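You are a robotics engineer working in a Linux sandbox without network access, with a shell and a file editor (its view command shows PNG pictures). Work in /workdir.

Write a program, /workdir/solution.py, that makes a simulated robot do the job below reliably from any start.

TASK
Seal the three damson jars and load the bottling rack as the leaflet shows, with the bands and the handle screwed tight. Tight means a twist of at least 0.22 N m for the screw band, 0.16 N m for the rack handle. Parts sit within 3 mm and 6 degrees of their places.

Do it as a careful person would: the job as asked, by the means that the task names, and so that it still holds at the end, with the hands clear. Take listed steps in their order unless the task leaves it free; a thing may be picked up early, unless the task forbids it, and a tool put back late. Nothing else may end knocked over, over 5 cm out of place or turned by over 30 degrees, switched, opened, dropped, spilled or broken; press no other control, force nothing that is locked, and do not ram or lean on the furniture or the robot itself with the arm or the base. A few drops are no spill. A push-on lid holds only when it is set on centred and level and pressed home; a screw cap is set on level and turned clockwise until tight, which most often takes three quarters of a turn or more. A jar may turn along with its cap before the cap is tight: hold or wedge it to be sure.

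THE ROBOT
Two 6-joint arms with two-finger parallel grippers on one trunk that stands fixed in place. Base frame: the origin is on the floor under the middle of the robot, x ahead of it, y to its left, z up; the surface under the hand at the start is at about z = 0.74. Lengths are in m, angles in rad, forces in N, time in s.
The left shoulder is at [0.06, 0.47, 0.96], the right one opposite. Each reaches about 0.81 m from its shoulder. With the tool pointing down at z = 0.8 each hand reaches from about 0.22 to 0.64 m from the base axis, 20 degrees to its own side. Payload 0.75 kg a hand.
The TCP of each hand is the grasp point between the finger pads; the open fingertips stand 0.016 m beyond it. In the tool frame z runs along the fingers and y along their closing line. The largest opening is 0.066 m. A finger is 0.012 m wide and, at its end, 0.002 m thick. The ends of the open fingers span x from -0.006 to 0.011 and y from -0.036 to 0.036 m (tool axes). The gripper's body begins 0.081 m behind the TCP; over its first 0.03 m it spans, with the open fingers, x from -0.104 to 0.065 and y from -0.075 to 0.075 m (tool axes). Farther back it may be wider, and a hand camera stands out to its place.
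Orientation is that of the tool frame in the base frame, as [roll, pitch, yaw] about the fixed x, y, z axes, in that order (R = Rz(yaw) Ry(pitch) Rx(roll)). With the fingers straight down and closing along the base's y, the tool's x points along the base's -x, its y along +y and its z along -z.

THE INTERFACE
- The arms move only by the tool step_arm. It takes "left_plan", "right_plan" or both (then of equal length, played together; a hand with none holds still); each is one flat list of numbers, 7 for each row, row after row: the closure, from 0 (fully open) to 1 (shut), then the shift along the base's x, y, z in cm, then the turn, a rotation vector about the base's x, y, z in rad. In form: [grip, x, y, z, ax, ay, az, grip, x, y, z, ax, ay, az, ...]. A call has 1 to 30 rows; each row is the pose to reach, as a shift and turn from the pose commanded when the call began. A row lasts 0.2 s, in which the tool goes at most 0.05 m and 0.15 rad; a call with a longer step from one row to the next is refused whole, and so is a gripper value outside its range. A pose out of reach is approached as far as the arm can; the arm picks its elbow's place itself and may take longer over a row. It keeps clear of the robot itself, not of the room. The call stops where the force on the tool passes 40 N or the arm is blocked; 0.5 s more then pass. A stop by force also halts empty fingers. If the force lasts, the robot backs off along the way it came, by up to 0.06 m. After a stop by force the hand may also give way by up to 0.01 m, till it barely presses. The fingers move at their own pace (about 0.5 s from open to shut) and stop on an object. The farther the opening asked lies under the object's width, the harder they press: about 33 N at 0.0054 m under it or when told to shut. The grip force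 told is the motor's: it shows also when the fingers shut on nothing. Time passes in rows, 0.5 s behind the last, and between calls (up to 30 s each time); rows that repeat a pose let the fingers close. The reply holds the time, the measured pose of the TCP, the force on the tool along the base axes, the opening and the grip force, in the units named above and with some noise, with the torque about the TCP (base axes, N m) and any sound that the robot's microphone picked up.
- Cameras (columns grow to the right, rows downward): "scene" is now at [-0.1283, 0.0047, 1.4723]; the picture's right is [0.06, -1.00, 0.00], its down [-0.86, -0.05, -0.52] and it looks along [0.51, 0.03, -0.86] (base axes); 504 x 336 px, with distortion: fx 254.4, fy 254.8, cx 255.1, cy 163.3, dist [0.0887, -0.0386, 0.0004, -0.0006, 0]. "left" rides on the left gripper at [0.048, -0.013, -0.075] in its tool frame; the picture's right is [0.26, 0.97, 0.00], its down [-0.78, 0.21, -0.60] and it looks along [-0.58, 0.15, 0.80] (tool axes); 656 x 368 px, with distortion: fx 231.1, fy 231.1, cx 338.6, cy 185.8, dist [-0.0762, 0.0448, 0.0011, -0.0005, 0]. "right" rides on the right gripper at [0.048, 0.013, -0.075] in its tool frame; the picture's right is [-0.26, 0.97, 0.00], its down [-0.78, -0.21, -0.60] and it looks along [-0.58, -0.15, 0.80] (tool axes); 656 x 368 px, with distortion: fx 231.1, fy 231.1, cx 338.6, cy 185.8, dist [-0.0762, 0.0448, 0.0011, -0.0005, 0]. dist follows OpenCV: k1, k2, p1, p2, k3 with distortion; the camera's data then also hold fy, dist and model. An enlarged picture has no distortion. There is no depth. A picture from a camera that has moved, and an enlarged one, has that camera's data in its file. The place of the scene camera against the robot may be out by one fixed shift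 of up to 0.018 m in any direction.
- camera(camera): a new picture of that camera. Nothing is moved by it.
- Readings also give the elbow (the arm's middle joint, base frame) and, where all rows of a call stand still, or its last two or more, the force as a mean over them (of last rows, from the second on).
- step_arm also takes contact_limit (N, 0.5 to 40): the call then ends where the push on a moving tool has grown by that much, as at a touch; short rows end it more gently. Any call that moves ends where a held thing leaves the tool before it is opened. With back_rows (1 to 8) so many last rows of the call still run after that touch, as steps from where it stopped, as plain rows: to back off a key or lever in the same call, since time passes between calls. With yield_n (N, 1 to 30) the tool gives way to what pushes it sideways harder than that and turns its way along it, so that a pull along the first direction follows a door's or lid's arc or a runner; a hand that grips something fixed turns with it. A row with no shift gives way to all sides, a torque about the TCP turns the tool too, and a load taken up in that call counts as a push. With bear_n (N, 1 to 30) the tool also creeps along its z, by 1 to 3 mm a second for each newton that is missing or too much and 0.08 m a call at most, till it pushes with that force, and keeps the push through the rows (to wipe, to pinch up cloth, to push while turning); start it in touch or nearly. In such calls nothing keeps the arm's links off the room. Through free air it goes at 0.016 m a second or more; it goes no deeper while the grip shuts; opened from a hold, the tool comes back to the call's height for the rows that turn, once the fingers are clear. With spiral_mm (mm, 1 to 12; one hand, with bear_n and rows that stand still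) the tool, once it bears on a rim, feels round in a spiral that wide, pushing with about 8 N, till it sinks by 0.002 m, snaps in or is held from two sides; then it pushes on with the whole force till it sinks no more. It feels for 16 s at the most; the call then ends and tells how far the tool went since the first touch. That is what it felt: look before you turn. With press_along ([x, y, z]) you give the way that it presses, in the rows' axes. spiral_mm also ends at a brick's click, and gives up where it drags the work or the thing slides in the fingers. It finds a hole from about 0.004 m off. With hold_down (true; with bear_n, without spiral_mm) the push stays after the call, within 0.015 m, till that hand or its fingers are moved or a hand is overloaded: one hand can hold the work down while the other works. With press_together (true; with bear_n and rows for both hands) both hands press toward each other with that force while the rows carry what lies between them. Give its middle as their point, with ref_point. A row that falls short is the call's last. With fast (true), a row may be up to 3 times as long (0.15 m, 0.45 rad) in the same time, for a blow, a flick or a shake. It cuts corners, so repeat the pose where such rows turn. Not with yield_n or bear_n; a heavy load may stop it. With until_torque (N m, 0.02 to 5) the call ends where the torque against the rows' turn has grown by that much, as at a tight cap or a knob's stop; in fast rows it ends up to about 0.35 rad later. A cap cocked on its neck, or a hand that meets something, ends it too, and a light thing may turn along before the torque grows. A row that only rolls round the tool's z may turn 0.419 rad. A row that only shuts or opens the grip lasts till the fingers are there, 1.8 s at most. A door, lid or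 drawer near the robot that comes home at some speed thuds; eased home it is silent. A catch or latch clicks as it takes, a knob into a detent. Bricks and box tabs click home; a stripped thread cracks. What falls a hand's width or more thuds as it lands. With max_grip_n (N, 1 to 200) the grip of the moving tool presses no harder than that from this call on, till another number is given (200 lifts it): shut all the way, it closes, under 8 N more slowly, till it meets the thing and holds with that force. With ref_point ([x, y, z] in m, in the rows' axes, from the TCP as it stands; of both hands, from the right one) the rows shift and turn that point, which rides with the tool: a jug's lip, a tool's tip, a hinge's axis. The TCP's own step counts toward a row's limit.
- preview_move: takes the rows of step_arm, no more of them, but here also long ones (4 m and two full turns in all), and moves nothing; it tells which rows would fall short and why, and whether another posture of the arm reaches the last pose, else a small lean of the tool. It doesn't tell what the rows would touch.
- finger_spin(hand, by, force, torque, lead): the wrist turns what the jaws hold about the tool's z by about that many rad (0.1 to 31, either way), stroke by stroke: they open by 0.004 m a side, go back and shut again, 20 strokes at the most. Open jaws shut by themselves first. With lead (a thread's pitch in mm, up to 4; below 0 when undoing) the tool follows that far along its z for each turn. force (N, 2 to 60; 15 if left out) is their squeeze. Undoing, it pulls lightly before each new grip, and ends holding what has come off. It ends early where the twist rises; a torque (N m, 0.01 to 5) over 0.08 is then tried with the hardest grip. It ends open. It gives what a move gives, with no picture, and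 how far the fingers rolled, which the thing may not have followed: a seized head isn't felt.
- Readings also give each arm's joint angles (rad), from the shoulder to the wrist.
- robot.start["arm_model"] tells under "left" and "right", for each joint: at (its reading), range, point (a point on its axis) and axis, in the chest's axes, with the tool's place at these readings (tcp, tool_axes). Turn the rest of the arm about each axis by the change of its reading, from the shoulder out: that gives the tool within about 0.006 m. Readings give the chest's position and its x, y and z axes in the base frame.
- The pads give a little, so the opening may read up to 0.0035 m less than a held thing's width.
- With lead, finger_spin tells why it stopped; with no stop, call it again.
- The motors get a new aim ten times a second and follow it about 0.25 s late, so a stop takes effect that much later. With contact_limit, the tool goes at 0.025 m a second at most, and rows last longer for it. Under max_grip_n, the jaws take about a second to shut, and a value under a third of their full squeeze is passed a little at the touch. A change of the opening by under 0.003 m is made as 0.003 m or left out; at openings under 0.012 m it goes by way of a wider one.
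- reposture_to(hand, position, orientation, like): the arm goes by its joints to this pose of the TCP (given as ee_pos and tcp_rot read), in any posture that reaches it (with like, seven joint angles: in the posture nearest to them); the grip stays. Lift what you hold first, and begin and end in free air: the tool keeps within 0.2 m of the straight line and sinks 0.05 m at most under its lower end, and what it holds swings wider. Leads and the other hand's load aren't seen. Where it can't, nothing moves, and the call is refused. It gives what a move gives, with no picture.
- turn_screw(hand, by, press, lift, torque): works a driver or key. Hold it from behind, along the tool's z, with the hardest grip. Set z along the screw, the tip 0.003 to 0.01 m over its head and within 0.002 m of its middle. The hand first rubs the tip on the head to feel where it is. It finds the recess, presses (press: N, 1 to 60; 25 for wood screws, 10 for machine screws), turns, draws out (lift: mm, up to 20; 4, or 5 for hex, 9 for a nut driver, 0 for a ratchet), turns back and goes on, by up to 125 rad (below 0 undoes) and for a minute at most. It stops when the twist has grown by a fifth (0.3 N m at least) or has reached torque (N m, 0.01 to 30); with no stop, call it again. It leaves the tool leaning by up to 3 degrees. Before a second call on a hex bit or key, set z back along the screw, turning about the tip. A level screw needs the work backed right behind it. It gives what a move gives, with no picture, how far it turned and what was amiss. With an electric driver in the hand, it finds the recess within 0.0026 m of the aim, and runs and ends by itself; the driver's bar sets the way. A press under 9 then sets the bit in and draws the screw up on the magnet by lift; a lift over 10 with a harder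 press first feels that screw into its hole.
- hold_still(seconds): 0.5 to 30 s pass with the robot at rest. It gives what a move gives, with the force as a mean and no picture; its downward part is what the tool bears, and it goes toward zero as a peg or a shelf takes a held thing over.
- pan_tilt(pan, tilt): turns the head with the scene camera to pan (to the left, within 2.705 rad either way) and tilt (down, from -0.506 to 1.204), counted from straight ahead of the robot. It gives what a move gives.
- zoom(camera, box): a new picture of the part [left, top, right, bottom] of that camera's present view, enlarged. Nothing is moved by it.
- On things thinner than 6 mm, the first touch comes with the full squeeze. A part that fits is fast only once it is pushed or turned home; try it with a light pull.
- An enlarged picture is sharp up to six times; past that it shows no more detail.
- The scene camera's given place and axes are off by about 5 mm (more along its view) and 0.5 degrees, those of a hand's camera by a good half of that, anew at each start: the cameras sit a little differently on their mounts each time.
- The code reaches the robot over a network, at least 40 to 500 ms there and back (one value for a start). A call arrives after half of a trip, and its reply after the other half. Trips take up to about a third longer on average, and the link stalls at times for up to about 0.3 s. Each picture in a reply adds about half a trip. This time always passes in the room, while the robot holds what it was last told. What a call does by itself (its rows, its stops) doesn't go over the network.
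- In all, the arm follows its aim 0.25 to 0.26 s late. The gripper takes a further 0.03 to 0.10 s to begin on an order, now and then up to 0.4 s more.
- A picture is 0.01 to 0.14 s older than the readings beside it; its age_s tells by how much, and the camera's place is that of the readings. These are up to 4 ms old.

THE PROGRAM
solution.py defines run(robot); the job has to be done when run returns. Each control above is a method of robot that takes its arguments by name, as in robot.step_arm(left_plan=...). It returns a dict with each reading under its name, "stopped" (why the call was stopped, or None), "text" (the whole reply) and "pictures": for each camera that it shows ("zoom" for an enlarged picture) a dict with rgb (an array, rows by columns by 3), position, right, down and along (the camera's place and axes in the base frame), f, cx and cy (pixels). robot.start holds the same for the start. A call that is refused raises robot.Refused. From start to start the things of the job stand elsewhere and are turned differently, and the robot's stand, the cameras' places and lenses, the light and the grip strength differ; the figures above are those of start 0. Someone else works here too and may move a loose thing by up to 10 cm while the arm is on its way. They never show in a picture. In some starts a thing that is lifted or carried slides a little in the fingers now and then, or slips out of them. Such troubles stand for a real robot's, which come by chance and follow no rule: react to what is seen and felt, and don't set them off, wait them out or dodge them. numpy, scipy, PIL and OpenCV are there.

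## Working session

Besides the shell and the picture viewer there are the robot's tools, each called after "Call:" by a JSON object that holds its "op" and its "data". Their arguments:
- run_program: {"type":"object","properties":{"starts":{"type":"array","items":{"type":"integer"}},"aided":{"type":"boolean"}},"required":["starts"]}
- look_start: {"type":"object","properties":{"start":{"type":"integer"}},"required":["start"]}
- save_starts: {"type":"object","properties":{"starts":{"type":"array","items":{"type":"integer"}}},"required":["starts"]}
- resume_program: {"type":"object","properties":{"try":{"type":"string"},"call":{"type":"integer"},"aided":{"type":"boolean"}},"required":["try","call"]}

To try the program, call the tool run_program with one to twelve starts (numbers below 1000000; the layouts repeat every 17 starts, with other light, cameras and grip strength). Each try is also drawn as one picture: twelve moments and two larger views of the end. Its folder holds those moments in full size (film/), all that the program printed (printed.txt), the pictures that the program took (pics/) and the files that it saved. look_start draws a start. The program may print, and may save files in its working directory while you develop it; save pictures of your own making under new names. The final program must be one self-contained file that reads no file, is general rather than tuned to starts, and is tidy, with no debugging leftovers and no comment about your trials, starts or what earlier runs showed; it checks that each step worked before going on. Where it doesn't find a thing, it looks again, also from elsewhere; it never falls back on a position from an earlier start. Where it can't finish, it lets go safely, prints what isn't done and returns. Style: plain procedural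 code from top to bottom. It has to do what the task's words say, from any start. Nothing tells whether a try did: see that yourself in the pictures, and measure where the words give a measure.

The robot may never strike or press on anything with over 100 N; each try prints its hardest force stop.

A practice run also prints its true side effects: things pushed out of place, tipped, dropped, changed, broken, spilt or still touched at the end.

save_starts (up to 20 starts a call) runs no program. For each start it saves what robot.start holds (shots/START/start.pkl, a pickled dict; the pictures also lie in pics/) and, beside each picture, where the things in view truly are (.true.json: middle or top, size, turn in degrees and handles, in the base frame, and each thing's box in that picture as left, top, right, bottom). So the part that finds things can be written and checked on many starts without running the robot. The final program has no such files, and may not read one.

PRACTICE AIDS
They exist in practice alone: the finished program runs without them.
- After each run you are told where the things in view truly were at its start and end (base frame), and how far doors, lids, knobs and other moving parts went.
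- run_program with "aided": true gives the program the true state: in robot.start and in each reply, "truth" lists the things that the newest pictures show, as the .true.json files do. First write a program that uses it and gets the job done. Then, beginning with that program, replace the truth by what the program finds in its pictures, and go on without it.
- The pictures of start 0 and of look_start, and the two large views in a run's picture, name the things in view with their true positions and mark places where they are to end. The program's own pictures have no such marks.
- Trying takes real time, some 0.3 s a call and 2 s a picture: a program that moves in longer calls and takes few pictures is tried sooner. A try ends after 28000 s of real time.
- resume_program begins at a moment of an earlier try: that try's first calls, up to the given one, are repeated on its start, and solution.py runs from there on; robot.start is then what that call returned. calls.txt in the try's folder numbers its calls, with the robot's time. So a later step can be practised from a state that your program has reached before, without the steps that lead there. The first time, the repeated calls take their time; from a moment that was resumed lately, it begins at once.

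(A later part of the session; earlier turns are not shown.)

View /workdir/tmp/m0.png

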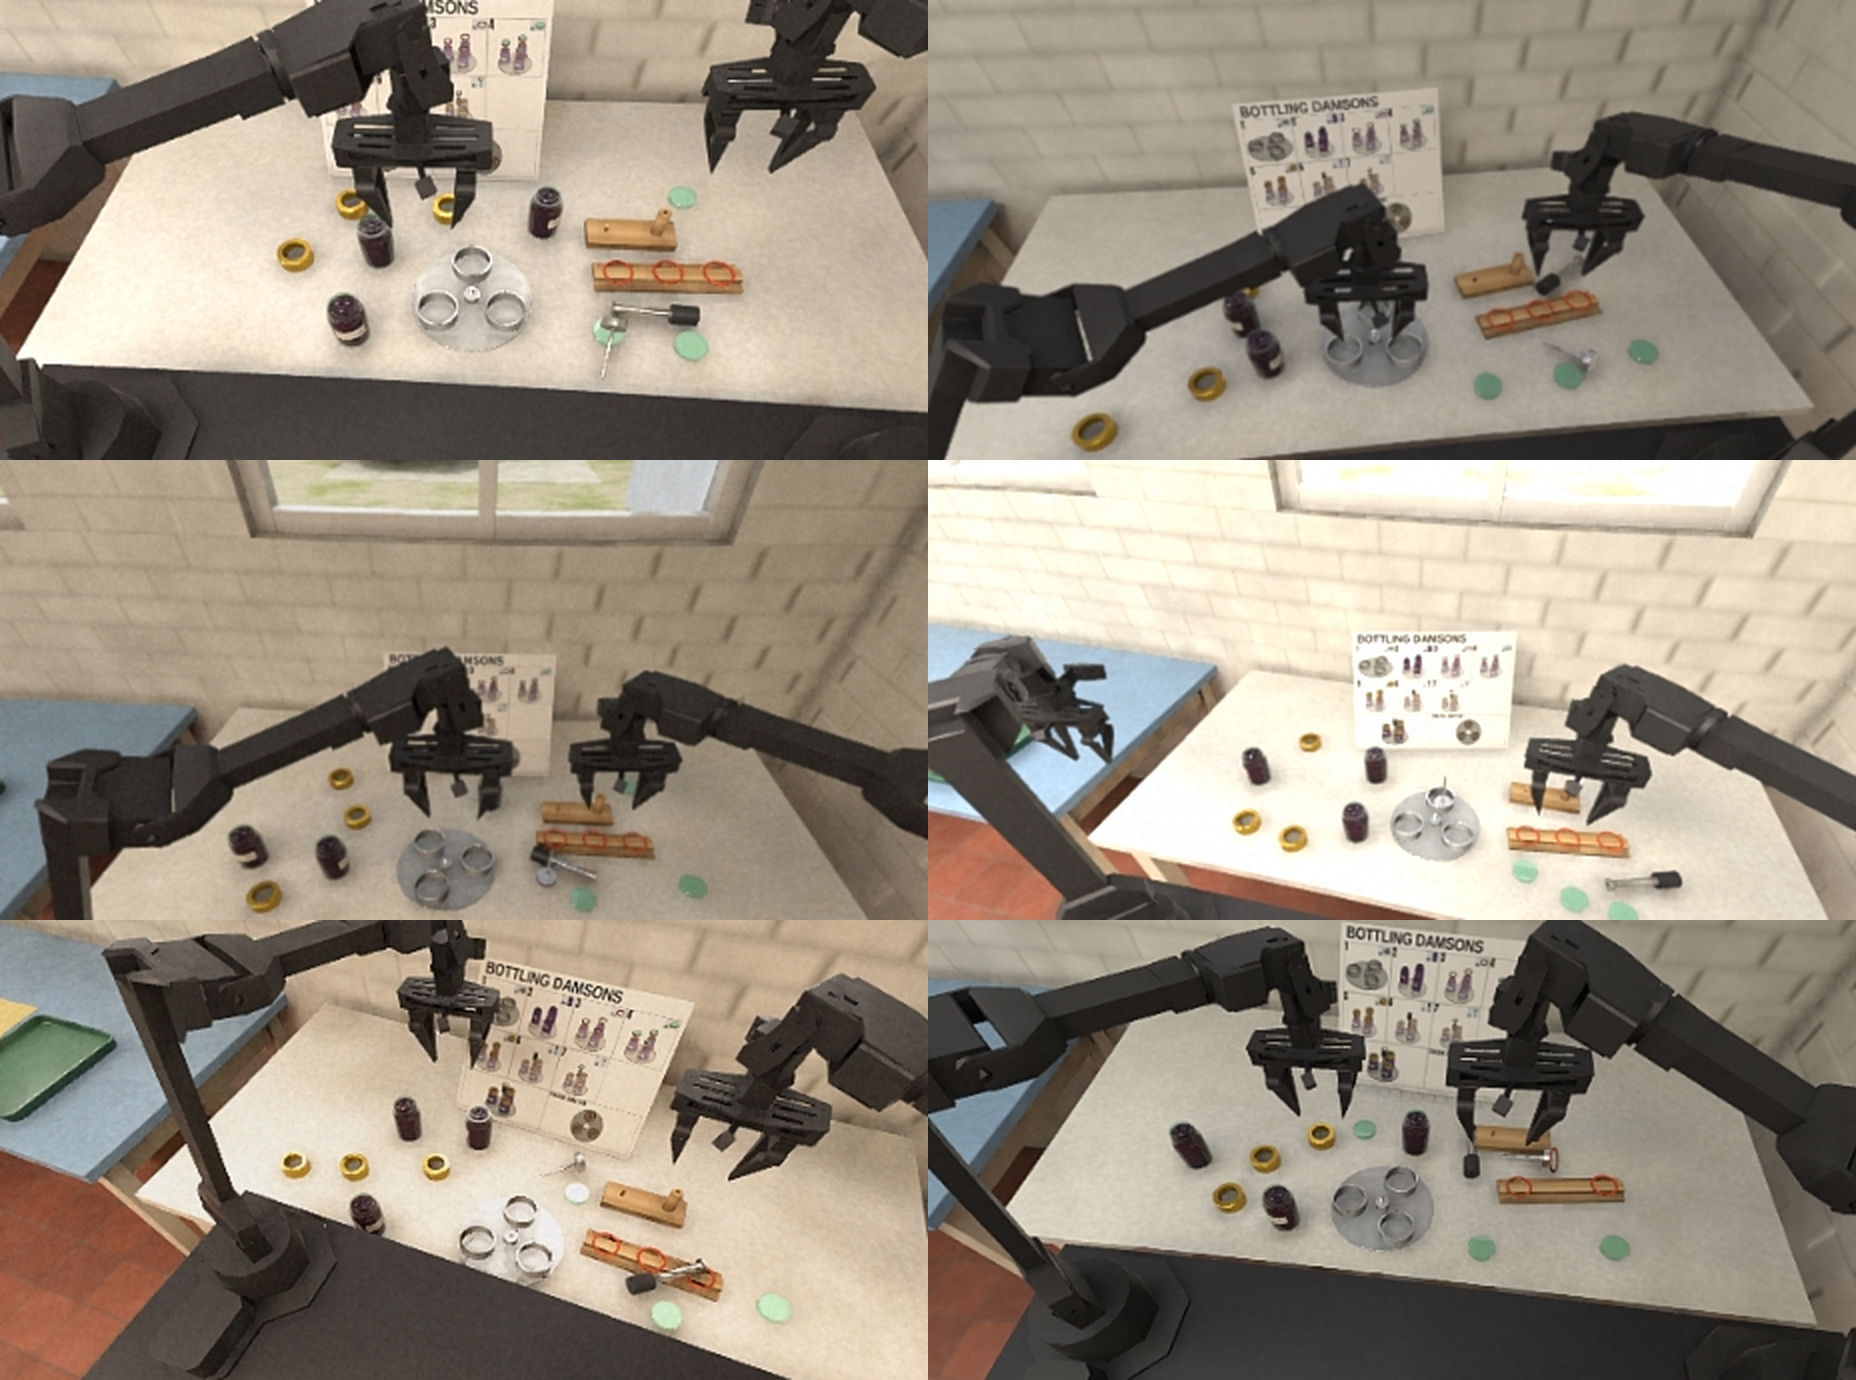

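View /workdir/tmp/m1.png

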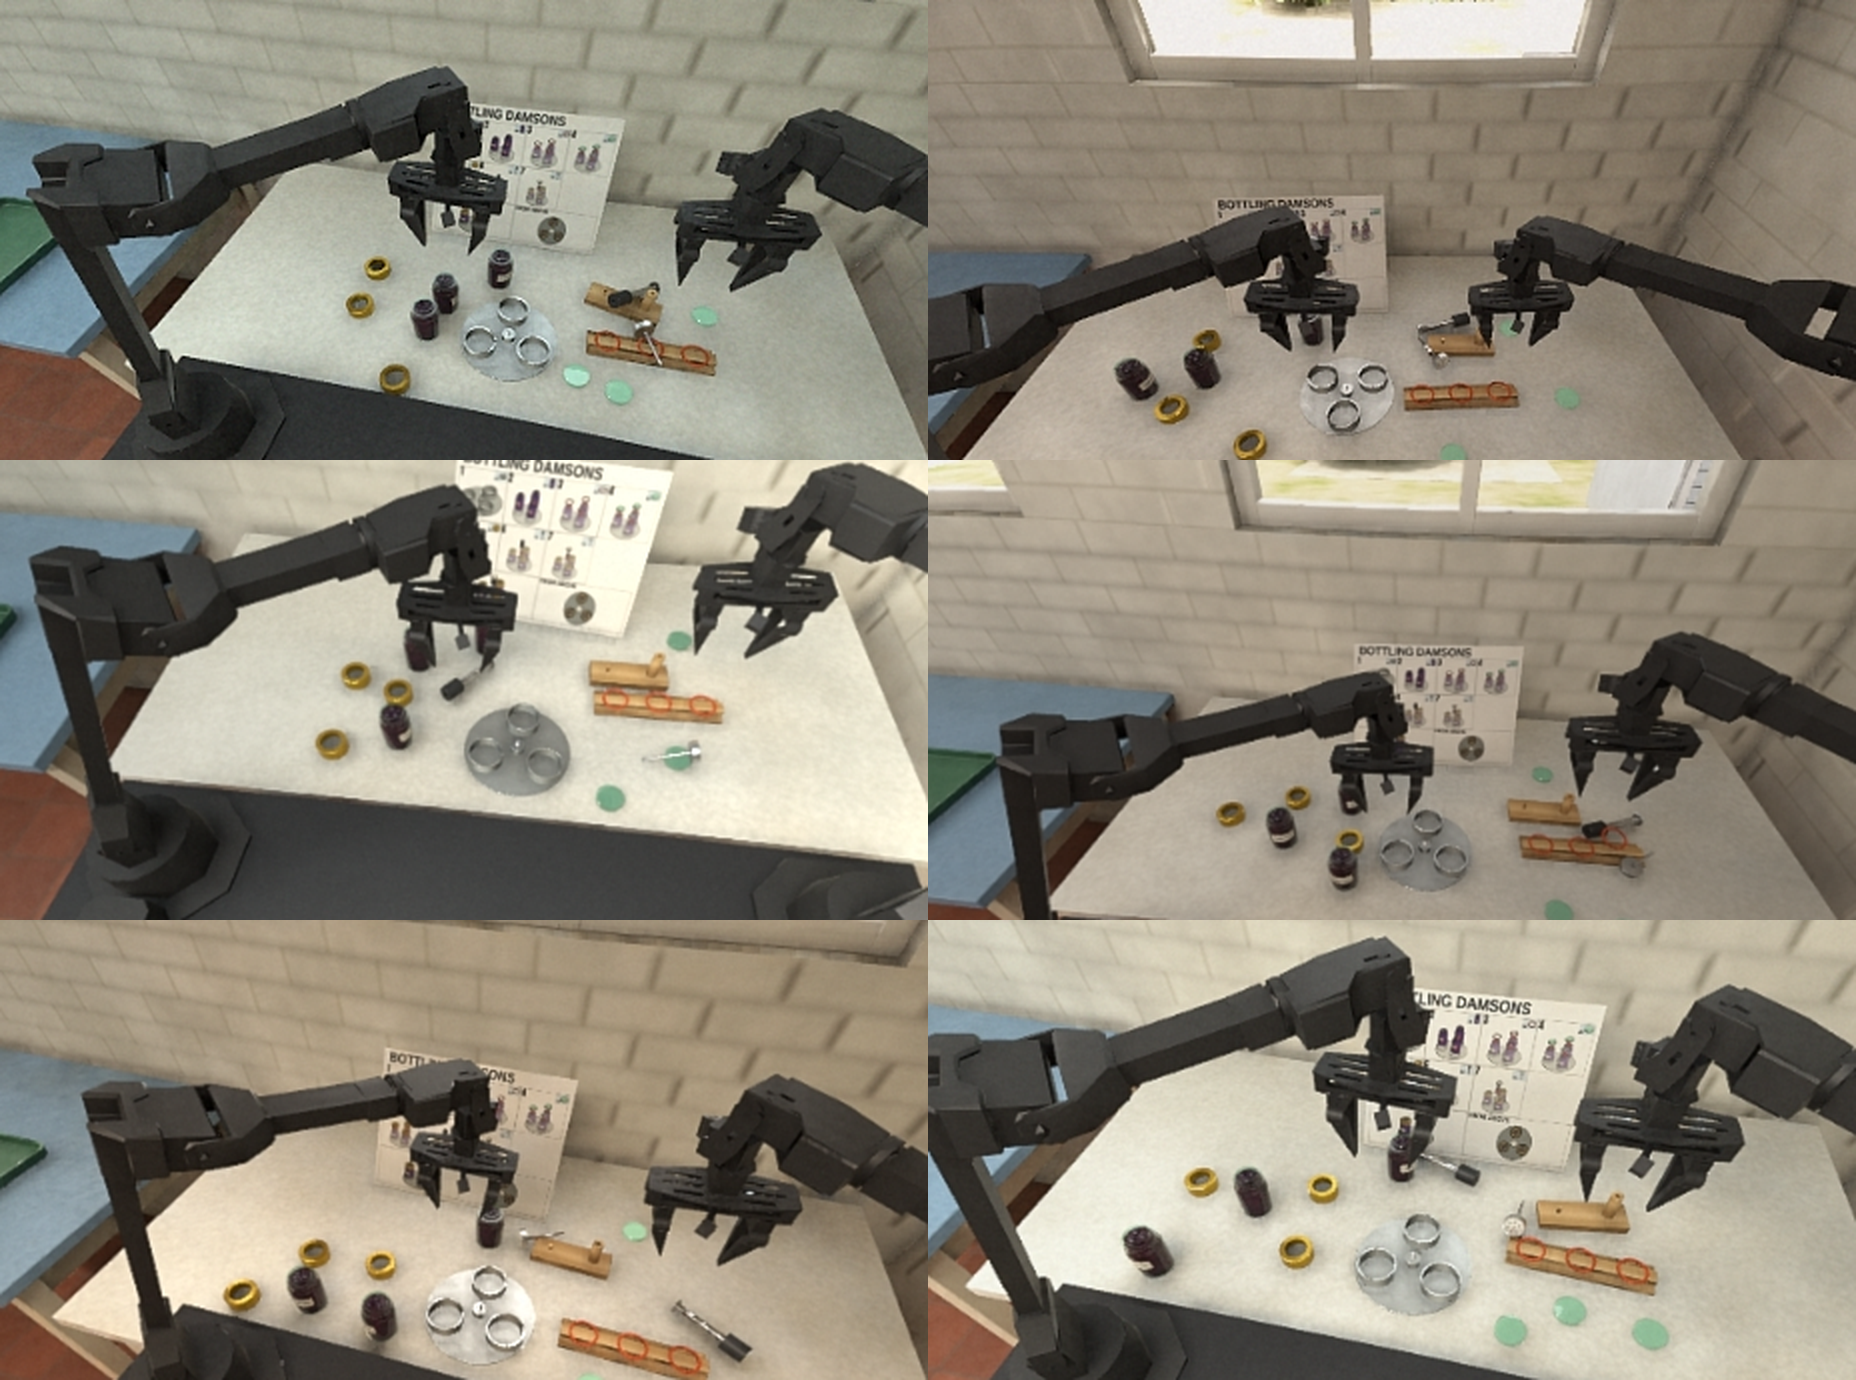

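View /workdir/tmp/m2.png

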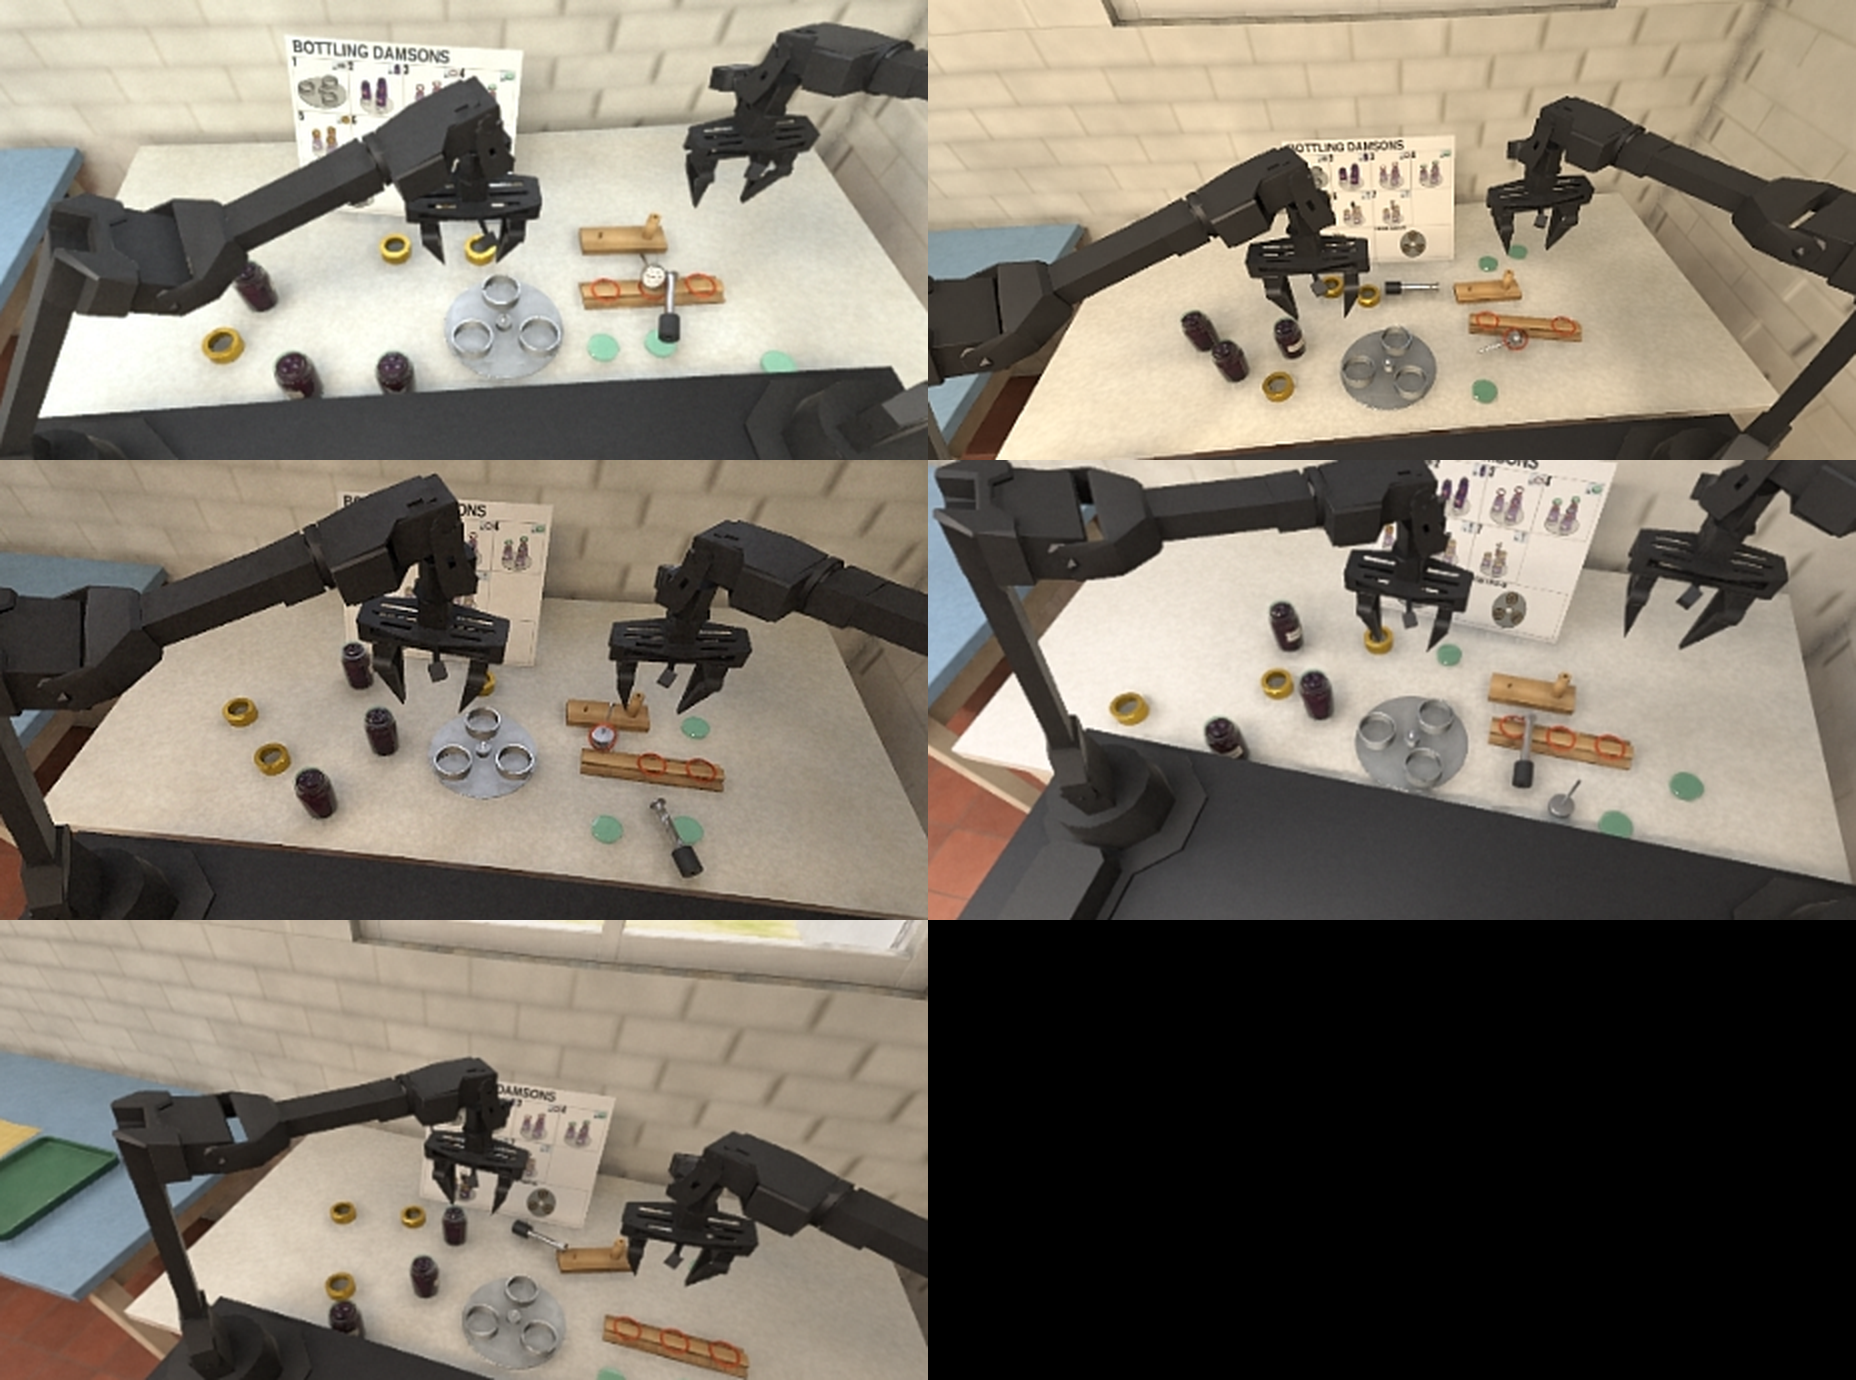

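```bash
cd /workdir; cat > tmp/tr.py <<'E'
import json,sys
for i in map(int,sys.argv[1:]):
    seen={}
    for c in ['scene','left','right']:
        for t in json.load(open(f'shots/{i}/pics/000_{c}.true.json'))['things']:
            seen[(t['name'],tuple(t['centre']))]=t
    print('start',i)
    by={}
    for (n,c),t in sorted(seen.items()):
        by.setdefault(n,[]).append(f"{c[0]:.3f},{c[1]:.3f},{c[2]:.3f}"+(f" y{t['yaw']:.0f}" if n in('bottling rack','rack handle','bottling thermometer','ring rest') else '')+(f" T{t['tilt']}" if t['tilt'] else ''))
    for n,v in by.items(): print('   ',n,' | '.join(v))
E
python3 tmp/tr.py $(seq 0 16)
```

```text
start 0
    bottling rack 0.381,0.033,0.757 y-87
    bottling thermometer 0.285,-0.191,0.757 y74 T71
    damson jar 0.300,0.225,0.786 | 0.463,0.206,0.786 | 0.549,-0.091,0.786
    glass lid 0.308,-0.326,0.745 | 0.327,-0.197,0.745 | 0.637,-0.360,0.745
    rack handle 0.362,-0.271,0.756 y177 T88
    ring rest 0.443,-0.304,0.749 y-88
    rubber ring 0.440,-0.219,0.759 | 0.444,-0.304,0.759 | 0.446,-0.389,0.759
    screw band 0.449,0.353,0.751 | 0.578,0.089,0.751 | 0.578,0.275,0.751
start 1
    bottling rack 0.444,-0.022,0.757 y-94
    bottling thermometer 0.374,-0.378,0.752 y-57 T78
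    damson jar 0.405,0.176,0.786 | 0.504,0.227,0.786 | 0.618,-0.049,0.786
    glass lid 0.320,-0.217,0.745 | 0.326,-0.366,0.745 | 0.365,-0.521,0.745
    rack handle 0.570,-0.430,0.756 y35 T88
    ring rest 0.475,-0.355,0.749 y-80
    rubber ring 0.461,-0.271,0.759 | 0.475,-0.355,0.759 | 0.491,-0.437,0.759
    screw band 0.301,0.446,0.751 | 0.374,0.282,0.751 | 0.606,0.241,0.751
start 2
    bottling rack 0.420,0.093,0.757 y69
    bottling thermometer 0.403,-0.117,0.789 y177 T180
    damson jar 0.402,0.323,0.786 | 0.420,0.501,0.786 | 0.613,0.006,0.786
    glass lid 0.356,-0.185,0.745 | 0.403,-0.407,0.745 | 0.690,-0.333,0.745
    rack handle 0.431,-0.152,0.756 y-28 T88
    ring rest 0.498,-0.226,0.749 y-90
    rubber ring 0.498,-0.311,0.759 | 0.498,-0.226,0.759 | 0.498,-0.141,0.759
    screw band 0.326,0.439,0.751 | 0.542,0.313,0.751 | 0.669,0.386,0.751
start 3
    bottling rack 0.497,0.093,0.757 y-91
    bottling thermometer 0.556,0.085,0.793 y-138 T180
    damson jar 0.426,0.261,0.786 | 0.541,0.559,0.786 | 0.616,0.269,0.786
    glass lid 0.359,-0.293,0.745 | 0.371,-0.207,0.745 | 0.414,-0.112,0.745
    rack handle 0.438,-0.334,0.756 y19 T88
    ring rest 0.513,-0.197,0.749 y-81
    rubber ring 0.499,-0.113,0.759 | 0.513,-0.197,0.759 | 0.525,-0.283,0.759
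    screw band 0.373,0.393,0.751 | 0.394,0.515,0.751 | 0.696,0.484,0.751
start 4
    bottling rack 0.309,0.125,0.757 y-89
    bottling thermometer 0.513,0.081,0.753 y36 T78
    damson jar 0.234,0.395,0.786 | 0.502,0.438,0.786 | 0.535,0.279,0.786
    glass lid 0.260,-0.182,0.745 | 0.342,-0.349,0.745 | 0.467,0.032,0.745
    rack handle 0.325,-0.165,0.764 y34 T97
    ring rest 0.354,-0.136,0.749 y-92
    rubber ring 0.351,-0.221,0.759 | 0.354,-0.136,0.759 | 0.357,-0.051,0.759
    screw band 0.315,0.623,0.751 | 0.357,0.501,0.751 | 0.423,0.336,0.751
start 5
    bottling rack 0.380,0.111,0.757 y3
    bottling thermometer 0.537,-0.176,0.752 y-16 T78
    damson jar 0.324,0.297,0.786 | 0.450,0.516,0.786 | 0.548,0.062,0.786
    glass lid 0.306,-0.091,0.745 | 0.338,-0.340,0.745 | 0.581,0.180,0.745
    rack handle 0.542,-0.060,0.756 y-85 T88
    ring rest 0.462,-0.245,0.749 y-82
    rubber ring 0.451,-0.161,0.759 | 0.474,-0.329,0.759 | 0.526,-0.231,0.763 T120
    screw band 0.355,0.417,0.751 | 0.464,0.374,0.751 | 0.543,0.270,0.751
start 6
    bottling rack 0.400,0.040,0.757 y-90
    bottling thermometer 0.429,-0.250,0.765 y104 T95
    damson jar 0.383,0.217,0.786 | 0.463,0.194,0.786 | 0.563,0.087,0.786
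    glass lid 0.317,-0.191,0.745 | 0.336,-0.108,0.745 | 0.547,-0.373,0.745
    rack handle 0.561,-0.219,0.768 y-100 T78
    ring rest 0.425,-0.250,0.749 y-90
    rubber ring 0.425,-0.335,0.759 | 0.425,-0.250,0.761 T5 | 0.425,-0.165,0.759
    screw band 0.248,0.245,0.751 | 0.414,0.381,0.751 | 0.533,0.383,0.751
start 7
    bottling rack 0.444,0.119,0.757 y91
    bottling thermometer 0.558,-0.072,0.762 y142 T92
    damson jar 0.453,0.567,0.786 | 0.482,0.440,0.786 | 0.615,0.222,0.786
    glass lid 0.292,-0.106,0.745 | 0.434,-0.368,0.745 | 0.650,-0.284,0.745
    rack handle 0.653,-0.113,0.756 y25 T88
    ring rest 0.435,-0.134,0.749 y-87
    rubber ring 0.430,-0.049,0.759 | 0.435,-0.134,0.759 | 0.440,-0.219,0.759
    screw band 0.312,0.296,0.751 | 0.397,0.482,0.751 | 0.595,0.478,0.751
start 8
    bottling rack 0.373,-0.029,0.757 y-96
    bottling thermometer 0.382,-0.315,0.758 y20 T71
    damson jar 0.371,0.208,0.786 | 0.578,0.202,0.786 | 0.644,0.058,0.786
    glass lid 0.284,-0.206,0.745 | 0.386,-0.336,0.745 | 0.704,-0.369,0.745
    rack handle 0.536,0.087,0.756 y-109 T88
    ring rest 0.509,-0.305,0.749 y-90
    rubber ring 0.509,-0.305,0.759 | 0.509,-0.220,0.759 | 0.510,-0.390,0.759
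    screw band 0.337,0.332,0.751 | 0.480,0.230,0.751 | 0.516,0.328,0.751
start 9
    bottling rack 0.449,0.020,0.757 y-91
    bottling thermometer 0.436,-0.407,0.793 y43 T163
    damson jar 0.351,0.179,0.786 | 0.438,0.334,0.786 | 0.553,0.204,0.786
    glass lid 0.302,-0.362,0.745 | 0.328,-0.246,0.745 | 0.724,-0.266,0.745
    rack handle 0.559,-0.397,0.756 y-155 T88
    ring rest 0.484,-0.314,0.749 y-88
    rubber ring 0.482,-0.229,0.759 | 0.484,-0.314,0.759 | 0.513,-0.385,0.765 T12
    screw band 0.440,0.187,0.751 | 0.491,0.477,0.751 | 0.560,0.339,0.751
start 10
    bottling rack 0.351,0.141,0.757 y-91
    bottling thermometer 0.563,0.061,0.762 y-155 T92
    damson jar 0.270,0.305,0.786 | 0.285,0.456,0.786 | 0.538,0.171,0.786
    glass lid 0.261,-0.078,0.745 | 0.312,-0.379,0.745 | 0.650,-0.128,0.745
    rack handle 0.430,-0.265,0.756 y163 T88
    ring rest 0.354,-0.136,0.749 y-90
    rubber ring 0.354,-0.221,0.759 | 0.354,-0.136,0.759 | 0.355,-0.051,0.759
    screw band 0.260,0.585,0.751 | 0.390,0.507,0.751 | 0.400,0.364,0.751
start 11
    bottling rack 0.387,0.113,0.757 y-93
    bottling thermometer 0.534,-0.060,0.755 y-34 T75
    damson jar 0.286,0.551,0.786 | 0.451,0.433,0.786 | 0.601,0.181,0.786
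    glass lid 0.290,-0.067,0.745 | 0.335,-0.283,0.745 | 0.349,-0.160,0.745
    rack handle 0.628,0.092,0.756 y152 T88
    ring rest 0.447,-0.173,0.749 y-93
    rubber ring 0.442,-0.258,0.759 | 0.447,-0.173,0.759 | 0.451,-0.088,0.759
    screw band 0.360,0.321,0.751 | 0.480,0.559,0.751 | 0.517,0.322,0.751
start 12
    bottling rack 0.341,-0.078,0.757 y-91
    bottling thermometer 0.444,-0.354,0.762 y-98 T65
    damson jar 0.230,0.104,0.786 | 0.240,0.254,0.786 | 0.425,0.352,0.786
    glass lid 0.233,-0.515,0.745 | 0.284,-0.242,0.745 | 0.286,-0.340,0.745
    rack handle 0.347,-0.365,0.768 y-108 T91
    ring rest 0.394,-0.352,0.749 y-90
    rubber ring 0.393,-0.352,0.760 | 0.394,-0.437,0.759 | 0.395,-0.267,0.759
    screw band 0.327,0.397,0.751 | 0.514,-0.049,0.751 | 0.527,0.115,0.751
start 13
    bottling rack 0.385,-0.037,0.757 y-109
    bottling thermometer 0.414,-0.284,0.752 y63 T78
    damson jar 0.405,0.289,0.786 | 0.454,0.173,0.786 | 0.493,0.368,0.786
    glass lid 0.305,-0.231,0.745 | 0.691,-0.328,0.745 | 0.730,-0.419,0.745
    rack handle 0.611,-0.113,0.756 y-178 T88
    ring rest 0.467,-0.360,0.749 y-102
    rubber ring 0.419,-0.324,0.765 T151 | 0.449,-0.443,0.759 | 0.484,-0.277,0.759
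    screw band 0.353,0.194,0.751 | 0.596,-0.002,0.751 | 0.637,0.089,0.751
start 14
    bottling rack 0.466,0.039,0.757 y-83
    bottling thermometer 0.533,-0.189,0.789 y29 T180
    damson jar 0.312,0.310,0.786 | 0.462,0.231,0.786 | 0.632,0.320,0.786
    glass lid 0.322,-0.190,0.745 | 0.337,-0.322,0.745 | 0.575,-0.370,0.745
    rack handle 0.316,-0.296,0.756 y-69 T89
    ring rest 0.462,-0.274,0.749 y-93
    rubber ring 0.458,-0.359,0.759 | 0.462,-0.274,0.759 | 0.511,-0.185,0.767 T135
    screw band 0.398,0.427,0.751 | 0.504,0.530,0.751 | 0.648,0.063,0.751
start 15
    bottling rack 0.331,0.103,0.757 y0
    bottling thermometer 0.256,-0.172,0.789 y82 T180
    damson jar 0.231,0.410,0.786 | 0.364,0.290,0.786 | 0.514,0.400,0.786
    glass lid 0.240,-0.261,0.745 | 0.342,-0.375,0.745 | 0.553,0.073,0.745
    rack handle 0.343,-0.100,0.765 y-106 T97
    ring rest 0.386,-0.160,0.749 y-90
    rubber ring 0.385,-0.245,0.759 | 0.386,-0.160,0.759 | 0.393,-0.074,0.760 T4
    screw band 0.276,0.627,0.751 | 0.397,0.385,0.751 | 0.555,0.221,0.751
start 16
    bottling rack 0.350,0.090,0.757 y-90
    bottling thermometer 0.240,-0.112,0.752 y43 T78
    damson jar 0.220,0.385,0.786 | 0.367,0.288,0.786 | 0.525,0.278,0.786
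    glass lid 0.280,-0.108,0.745 | 0.299,-0.235,0.745 | 0.606,-0.270,0.745
    rack handle 0.570,0.087,0.764 y2 T97
    ring rest 0.393,-0.209,0.749 y-89
    rubber ring 0.392,-0.124,0.759 | 0.393,-0.209,0.759 | 0.395,-0.294,0.759
    screw band 0.309,0.459,0.751 | 0.510,0.565,0.751 | 0.552,0.396,0.751
```

Call:
{"op": "look_start", "data": {"start": 3}}

```text
t: 0.0
left_ee_pos: [0.3201, 0.7212, 0.9772]
left_tcp_rot: [-3.115, -0.028, -3.142]
left_wrist_force: [-1.3, -0.2, 0.4]
left_wrist_torque: [0.01, -0.02, 0.01]
left_gripper_width: 0.0659
left_grasp_force: 0.1
left_joint angles: [-0.768, 0.068, 0.0, 1.768, 0.0, 1.346, -0.768]
left_elbow: [0.1168, 0.525, 1.2552]
right_ee_pos: [0.3363, -0.1103, 1.0274]
right_tcp_rot: [-3.131, -0.007, -3.141]
right_wrist_force: [0.1, 0.8, -0.1]
right_wrist_torque: [0.0, 0.01, -0.03]
right_gripper_width: 0.0659
right_grasp_force: 0.1
right_joint angles: [0.916, 0.339, 0.0, 1.218, 0.0, 1.597, 0.915]
right_elbow: [0.1551, -0.346, 1.2229]
chest position: [-0.0001, -0.0001, 0.96]
chest axes: [[1.0, -0.0002, 0.0], [0.0002, 1.0, 0.0], [0.0, 0.0, 1.0]]
head pan, tilt: [0.241, 0.791]
pictures: runs/002_start3/pics/000_scene.png, runs/002_start3/pics/000_right.png, runs/002_start3/pics/000_left.png
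```

```bash
cd /workdir; cat > solution.py <<'E'
import numpy as np, time
def run(robot):
    print([a for a in dir(robot) if not a.startswith('_')])
    t=robot.start.get('truth')
    print(t)
    r=robot.zoom(camera='scene', box=[228,80,318,150])
    print(r['text']); print({k:v for k,v in r['pictures']['zoom'].items() if k!='rgb'}, r['pictures']['zoom']['rgb'].shape)
    r=robot.zoom(camera='scene', box=[228,82,272,116])
    r=robot.zoom(camera='scene', box=[270,82,316,116])
    r=robot.zoom(camera='scene', box=[228,108,272,146])
    r=robot.zoom(camera='scene', box=[260,108,310,146])
    r=robot.zoom(camera='scene', box=[245,150,305,205])
    r=robot.zoom(camera='scene', box=[305,155,375,205])
    r=robot.zoom(camera='scene', box=[330,195,410,235])
    r=robot.zoom(camera='scene', box=[185,160,245,205])
    r=robot.step_arm(left_plan=[0,0,0,1,0,0,0])
    print(r['text']); print(r.keys(), r['pictures'].keys())
    r=robot.preview_move(left_plan=[0,0,0,1,0,0,0, 0,60,0,0,0,0,0])
    print(r)
    r=robot.hold_still(seconds=0.5)
    print(r['text']); print(r.keys(), r['pictures'].keys())
    r=robot.pan_tilt(pan=0.0,tilt=0.9)
    print(r['text']); print(r.keys(), r['pictures'].keys())
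    r=robot.camera(camera='left')
    print(r['text']); print(r.keys(), r['pictures'].keys())
E
```

```text
(no output)
```

Call:
{"op": "run_program", "data": {"starts": [3], "aided": true}}

```text
start 3: the program ran to its end; ended at 5 s after 14 calls; force stops 0; side effects: none; picture: runs/003_start3/film.png
truly, at the start (base frame, m): bottling rack middle [0.497, 0.093, 0.757], turned -91.0 degrees; damson jar middle [0.426, 0.261, 0.786], turned 64.0 degrees; rubber ring middle [0.499, -0.113, 0.759], turned -81.0 degrees; glass lid middle [0.414, -0.112, 0.745], turned -163.0 degrees; damson jar middle [0.616, 0.269, 0.786], turned 88.0 degrees; rubber ring middle [0.513, -0.197, 0.759], turned -81.0 degrees; glass lid middle [0.371, -0.207, 0.745], turned 165.0 degrees; damson jar middle [0.541, 0.559, 0.786], turned -156.0 degrees; rubber ring middle [0.525, -0.283, 0.759], turned -86.0 degrees; glass lid middle [0.359, -0.293, 0.745], turned -27.0 degrees; bottling thermometer middle [0.556, 0.085, 0.793], turned -138.0 degrees; screw band middle [0.394, 0.515, 0.751], turned 92.0 degrees; screw band middle [0.696, 0.484, 0.751], turned 11.0 degrees; screw band middle [0.373, 0.393, 0.751], turned -65.0 degrees; rack handle middle [0.438, -0.334, 0.756], turned 19.0 degrees; ring rest middle [0.513, -0.197, 0.749], turned -81.0 degrees
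truly, at the end (base frame, m): bottling rack middle [0.497, 0.093, 0.757], turned -91.0 degrees; damson jar middle [0.426, 0.261, 0.786], turned 64.0 degrees; rubber ring middle [0.499, -0.113, 0.759], turned -81.0 degrees; glass lid middle [0.414, -0.112, 0.745], turned -163.0 degrees; damson jar middle [0.616, 0.269, 0.786], turned 88.0 degrees; rubber ring middle [0.513, -0.197, 0.759], turned -81.0 degrees; glass lid middle [0.371, -0.207, 0.745], turned 165.0 degrees; damson jar middle [0.541, 0.559, 0.786], turned -156.0 degrees; rubber ring middle [0.525, -0.283, 0.759], turned -86.0 degrees; glass lid middle [0.359, -0.293, 0.745], turned -27.0 degrees; bottling thermometer middle [0.556, 0.085, 0.793], turned -138.0 degrees; screw band middle [0.394, 0.515, 0.751], turned 92.0 degrees; screw band middle [0.696, 0.484, 0.751], turned 11.0 degrees; screw band middle [0.373, 0.393, 0.751], turned -65.0 degrees; rack handle middle [0.438, -0.334, 0.756], turned 19.0 degrees; ring rest middle [0.513, -0.197, 0.749], turned -81.0 degrees
108, -0.035, -3.14]
left_wrist_force: [-0.1, -0.7, -2.4]
left_mean force: [-0.71, -1.4, -2.16]
left_wrist_torque: [0.12, -0.09, 0.07]
left_gripper_width: 0.0659
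left_grasp_force: 0.0
left_joint angles: [-0.77, 0.068, 0.0, 1.752, 0.0, 1.372, -0.768]
left_elbow: [0.1168, 0.525, 1.2552]
right_ee_pos: [0.3362, -0.1104, 1.027]
right_tcp_rot: [-3.131, -0.007, -3.141]
right_wrist_force: [0.7, 2.7, 1.5]
right_mean force: [1.68, 2.52, 1.87]
right_wrist_torque: [-0.12, 0.08, 0.0]
right_gripper_width: 0.0659
right_grasp_force: 0.1
right_joint angles: [0.916, 0.339, 0.0, 1.22, 0.0, 1.597, 0.915]
right_elbow: [0.1551, -0.346, 1.2229]
chest position: [-0.0001, -0.0001, 0.96]
chest axes: [[1.0, 0.0, 0.0], [0.0, 1.0, 0.0], [0.0, 0.0, 1.0]]
head pan, tilt: [0.241, 0.791]
dict_keys(['stopped', 'text', 't', 'left_ee_pos', 'left_tcp_rot', 'left_wrist_force', 'left_mean force', 'left_wrist_torque', 'left_gripper_width', 'left_grasp_force', 'left_joint angles', 'left_elbow', 'right_ee_pos', 'right_tcp_rot', 'right_wrist_force', 'right_mean force', 'right_wrist_torque', 'right_gripper_width', 'right_grasp_force', 'right_joint angles', 'right_elbow', 'chest position', 'chest axes', 'head pan, tilt', 'truth', 'pictures']) dict_keys([])
t: 4.5
left_ee_pos: [0.3193, 0.7211, 0.9825]
left_tcp_rot: [-3.108, -0.033, -3.14]
left_wrist_force: [-0.3, -0.5, -1.9]
left_wrist_torque: [0.06, -0.07, 0.01]
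left_gripper_width: 0.0659
left_grasp_force: 0.1
left_joint angles: [-0.77, 0.068, 0.0, 1.751, 0.0, 1.372, -0.768]
left_elbow: [0.1168, 0.525, 1.2552]
right_ee_pos: [0.3362, -0.1105, 1.0267]
right_tcp_rot: [-3.131, -0.007, -3.141]
right_wrist_force: [0.7, 2.0, 1.1]
right_wrist_torque: [-0.15, 0.02, 0.01]
right_gripper_width: 0.0659
right_grasp_force: 0.1
right_joint angles: [0.916, 0.339, 0.0, 1.22, 0.0, 1.595, 0.915]
right_elbow: [0.1551, -0.346, 1.2229]
chest position: [-0.0001, -0.0001, 0.96]
chest axes: [[1.0, 0.0, 0.0], [0.0, 1.0, 0.0], [0.0, 0.0, 1.0]]
head pan, tilt: [0.002, 0.902]
dict_keys(['stopped', 'text', 't', 'left_ee_pos', 'left_tcp_rot', 'left_wrist_force', 'left_wrist_torque', 'left_gripper_width', 'left_grasp_force', 'left_joint angles', 'left_elbow', 'right_ee_pos', 'right_tcp_rot', 'right_wrist_force', 'right_wrist_torque', 'right_gripper_width', 'right_grasp_force', 'right_joint angles', 'right_elbow', 'chest position', 'chest axes', 'head pan, tilt', 'truth', 'pictures']) dict_keys([])
taken
dict_keys(['stopped', 'text', 'taken', 'truth', 'pictures']) dict_keys(['left'])
```

```bash
cd /workdir; ls -R runs/003_start3; head -c 5500 runs/003_start3/printed.txt | cut -c1-900; cat runs/003_start3/calls.txt
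```

```text
runs/003_start3:
calls.txt
film
film.png
pics
printed.txt
solution.py

runs/003_start3/film:
00_0s.png
01_0s.png
02_0s.png
03_0s.png
04_0s.png
05_0s.png
06_5s.png
07_5s.png
08_5s.png
09_5s.png
10_5s.png
11_5s.png

runs/003_start3/pics:
000_left.json
000_left.png
000_right.json
000_right.png
000_scene.json
000_scene.png
001_zoom.json
001_zoom.png
002_zoom.json
002_zoom.png
003_zoom.json
003_zoom.png
004_zoom.json
004_zoom.png
005_zoom.json
005_zoom.png
006_zoom.json
006_zoom.png
007_zoom.json
007_zoom.png
008_zoom.json
008_zoom.png
009_zoom.json
009_zoom.png
014_left.json
014_left.png
['Refused', 'start']
[{'name': 'bottling rack', 'centre': [0.497, 0.093, 0.757], 'size': [0.21, 0.21, 0.034], 'yaw': -91.0, 'tilt': 0, 'foot_top_z': [0.74, 0.774]}, {'name': 'damson jar', 'centre': [0.426, 0.261, 0.786], 'size': [0.06, 0.06, 0.092], 'yaw': 64.0, 'tilt': 0, 'foot_top_z': [0.74, 0.832]}, {'name': 'rubber ring', 'centre': [0.499, -0.113, 0.759], 'size': [0.052, 0.052, 0.003], 'yaw': -81.0, 'tilt': 0, 'foot_top_z': [0.758, 0.761]}, {'name': 'glass lid', 'centre': [0.414, -0.112, 0.745], 'size': [0.052, 0.052, 0.01], 'yaw': -163.0, 'tilt': 0, 'foot_top_z': [0.74, 0.75]}, {'name': 'damson jar', 'centre': [0.616, 0.269, 0.786], 'size': [0.06, 0.06, 0.092], 'yaw': 88.0, 'tilt': 0, 'foot_top_z': [0.74, 0.832]}, {'name': 'rubber ring', 'centre': [0.513, -0.197, 0.759], 'size': [0.052, 0.052, 0.003], 'yaw': -81.0, 'tilt': 0, 'foot_top_z': [0.758, 0.761]}, {'name': 'glass lid', 'centre': [0.371, -0.207,
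4.81 times; it has an f, cx and cy of its own
{'position': array([-0.1135,  0.0229,  1.4934]), 'right': array([ 0.2381, -0.9712,  0.    ]), 'down': array([-0.6899, -0.1691, -0.7039]), 'along': array([ 0.6837,  0.1676, -0.7103]), 'f': 996.0, 'cx': 166.8, 'cy': 395.0, 'age_s': 0.084} (332, 504, 3)
t: 2.0
left_ee_pos: [0.3194, 0.7207, 0.9816]
left_tcp_rot: [-3.107, -0.035, -3.14]
left_wrist_force: [-0.7, -1.0, -2.8]
left_wrist_torque: [0.08, -0.07, 0.01]
left_gripper_width: 0.0659
left_grasp_force: 0.0
left_joint angles: [-0.77, 0.068, 0.0, 1.752, 0.0, 1.37, -0.768]
left_elbow: [0.1168, 0.525, 1.2552]
right_ee_pos: [0.3363, -0.1103, 1.0271]
right_tcp_rot: [-3.131, -0.007, -3.141]
right_wrist_force: [2.0, 3.1, 1.7]
right_wrist_torque: [-0.16, 0.05, -0.01]
right_gripper_width: 0.0659
right_grasp_force: 0.0
right_joint angles: [0.916, 0.339, 0.0, 1.218, 0.0, 1.597, 0.915]
right_elbow: [0.1551, -0.346, 1.2229]
left joints allow a turn about the tool's z of: [2.269, -3.84]
chest position: [-0.0001, -0.0001, 0.96]
chest axes: [[1.0, 0.0, 0.0], [0.0, 1.0, 0.0], [0.0, 0.0, 1.0]]
head pan, tilt: [0.241, 0.791]
dict_keys(['stopped', 'text', 't', 'left_ee_pos', 'left_tcp_rot', 'left_wrist_force', 'left_wrist_torque', 'left_gripper_width', 'left_grasp_force', 'left_joint angles', 'left_elbow', 'right_ee_pos', 'right_tcp_rot', 'right_wrist_force', 'right_wrist_torque', 'right_gripper_width', 'right_grasp_force', 'right_joint angles', 'right_elbow', "left joints allow a turn about the tool's z of", 'chest position', 'chest axes', 'head pan, tilt', 'truth', 'pictures']) dict_keys([])
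{'stopped': None, 'text': 'left hand would fall short: row 2 (row 2: the arm is stretched; short by 0.37 m and 0.0 rad; no clear posture reaches the last pose from here)', 'left hand would fall short': 'row 2 (row 2: the arm is stretched; short by 0.37 m and 0.0 rad; no clear posture reaches the last pose from here)', 'truth': [{'name': 'bottling rack', 'centre': [0.497, 0.093, 0.757], 'size': [0.21, 0.21, 0.034], 'yaw': -91.0, 'tilt': 0, 'foot_top_z': [0.74, 0.774]}, {'name': 'damson jar', 'centre': [0.426, 0.261, 0.786], 'size': [0.06, 0.06, 0.092], 'yaw': 64.0, 'tilt': 0, 'foot_top_z': [0.74, 0.832]}, {'name': 'rubber ring', 'centre': [0.499, -0.113, 0.759], 'size': [0.052, 0.052, 0.003], 'yaw': -81.0, 'tilt': 0, 'foot_top_z': [0.758, 0.761]}, {'name': 'glass lid', 'centre': [0.414, -0.112, 0.745], 'size': [0.052, 0.052, 0.01], 'yaw': -163.0, 'tilt': 0, 'foot_top_z': [0.74, 0.75]}, {'
1 0.1 s zoom
2 0.2 s zoom
3 0.4 s zoom
4 0.5 s zoom
5 0.7 s zoom
6 0.8 s zoom
7 0.9 s zoom
8 1.1 s zoom
9 1.2 s zoom
10 2.0 s step_arm
11 2.2 s preview_move
12 3.3 s hold_still
13 4.5 s pan_tilt
14 4.6 s camera
```

```bash
cd /workdir; cat > tmp/mont.py <<'E'
import sys
from PIL import Image, ImageDraw
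out,cols,scale=sys.argv[1],int(sys.argv[2]),float(sys.argv[3])
fs=sys.argv[4:]
ims=[Image.open(f).convert('RGB') for f in fs]
ims=[i.resize((int(i.width*scale),int(i.height*scale)),Image.LANCZOS) for i in ims]
w=max(i.width for i in ims);h=max(i.height for i in ims)
W=Image.new('RGB',(w*cols,h*((len(ims)+cols-1)//cols)))
d=ImageDraw.Draw(W)
for j,im in enumerate(ims):
    W.paste(im,((j%cols)*w,(j//cols)*h)); d.text(((j%cols)*w+3,(j//cols)*h+3),fs[j].split('/')[-1],fill=(0,255,255))
W.save(out)
E
python3 tmp/mont.py tmp/a.png 2 2 runs/003_start3/pics/00[2-5]_zoom.png;python3 tmp/mont.py tmp/b.png 2 1.7 runs/003_start3/pics/00[6-9]_zoom.png
```

```text
(no output)
```

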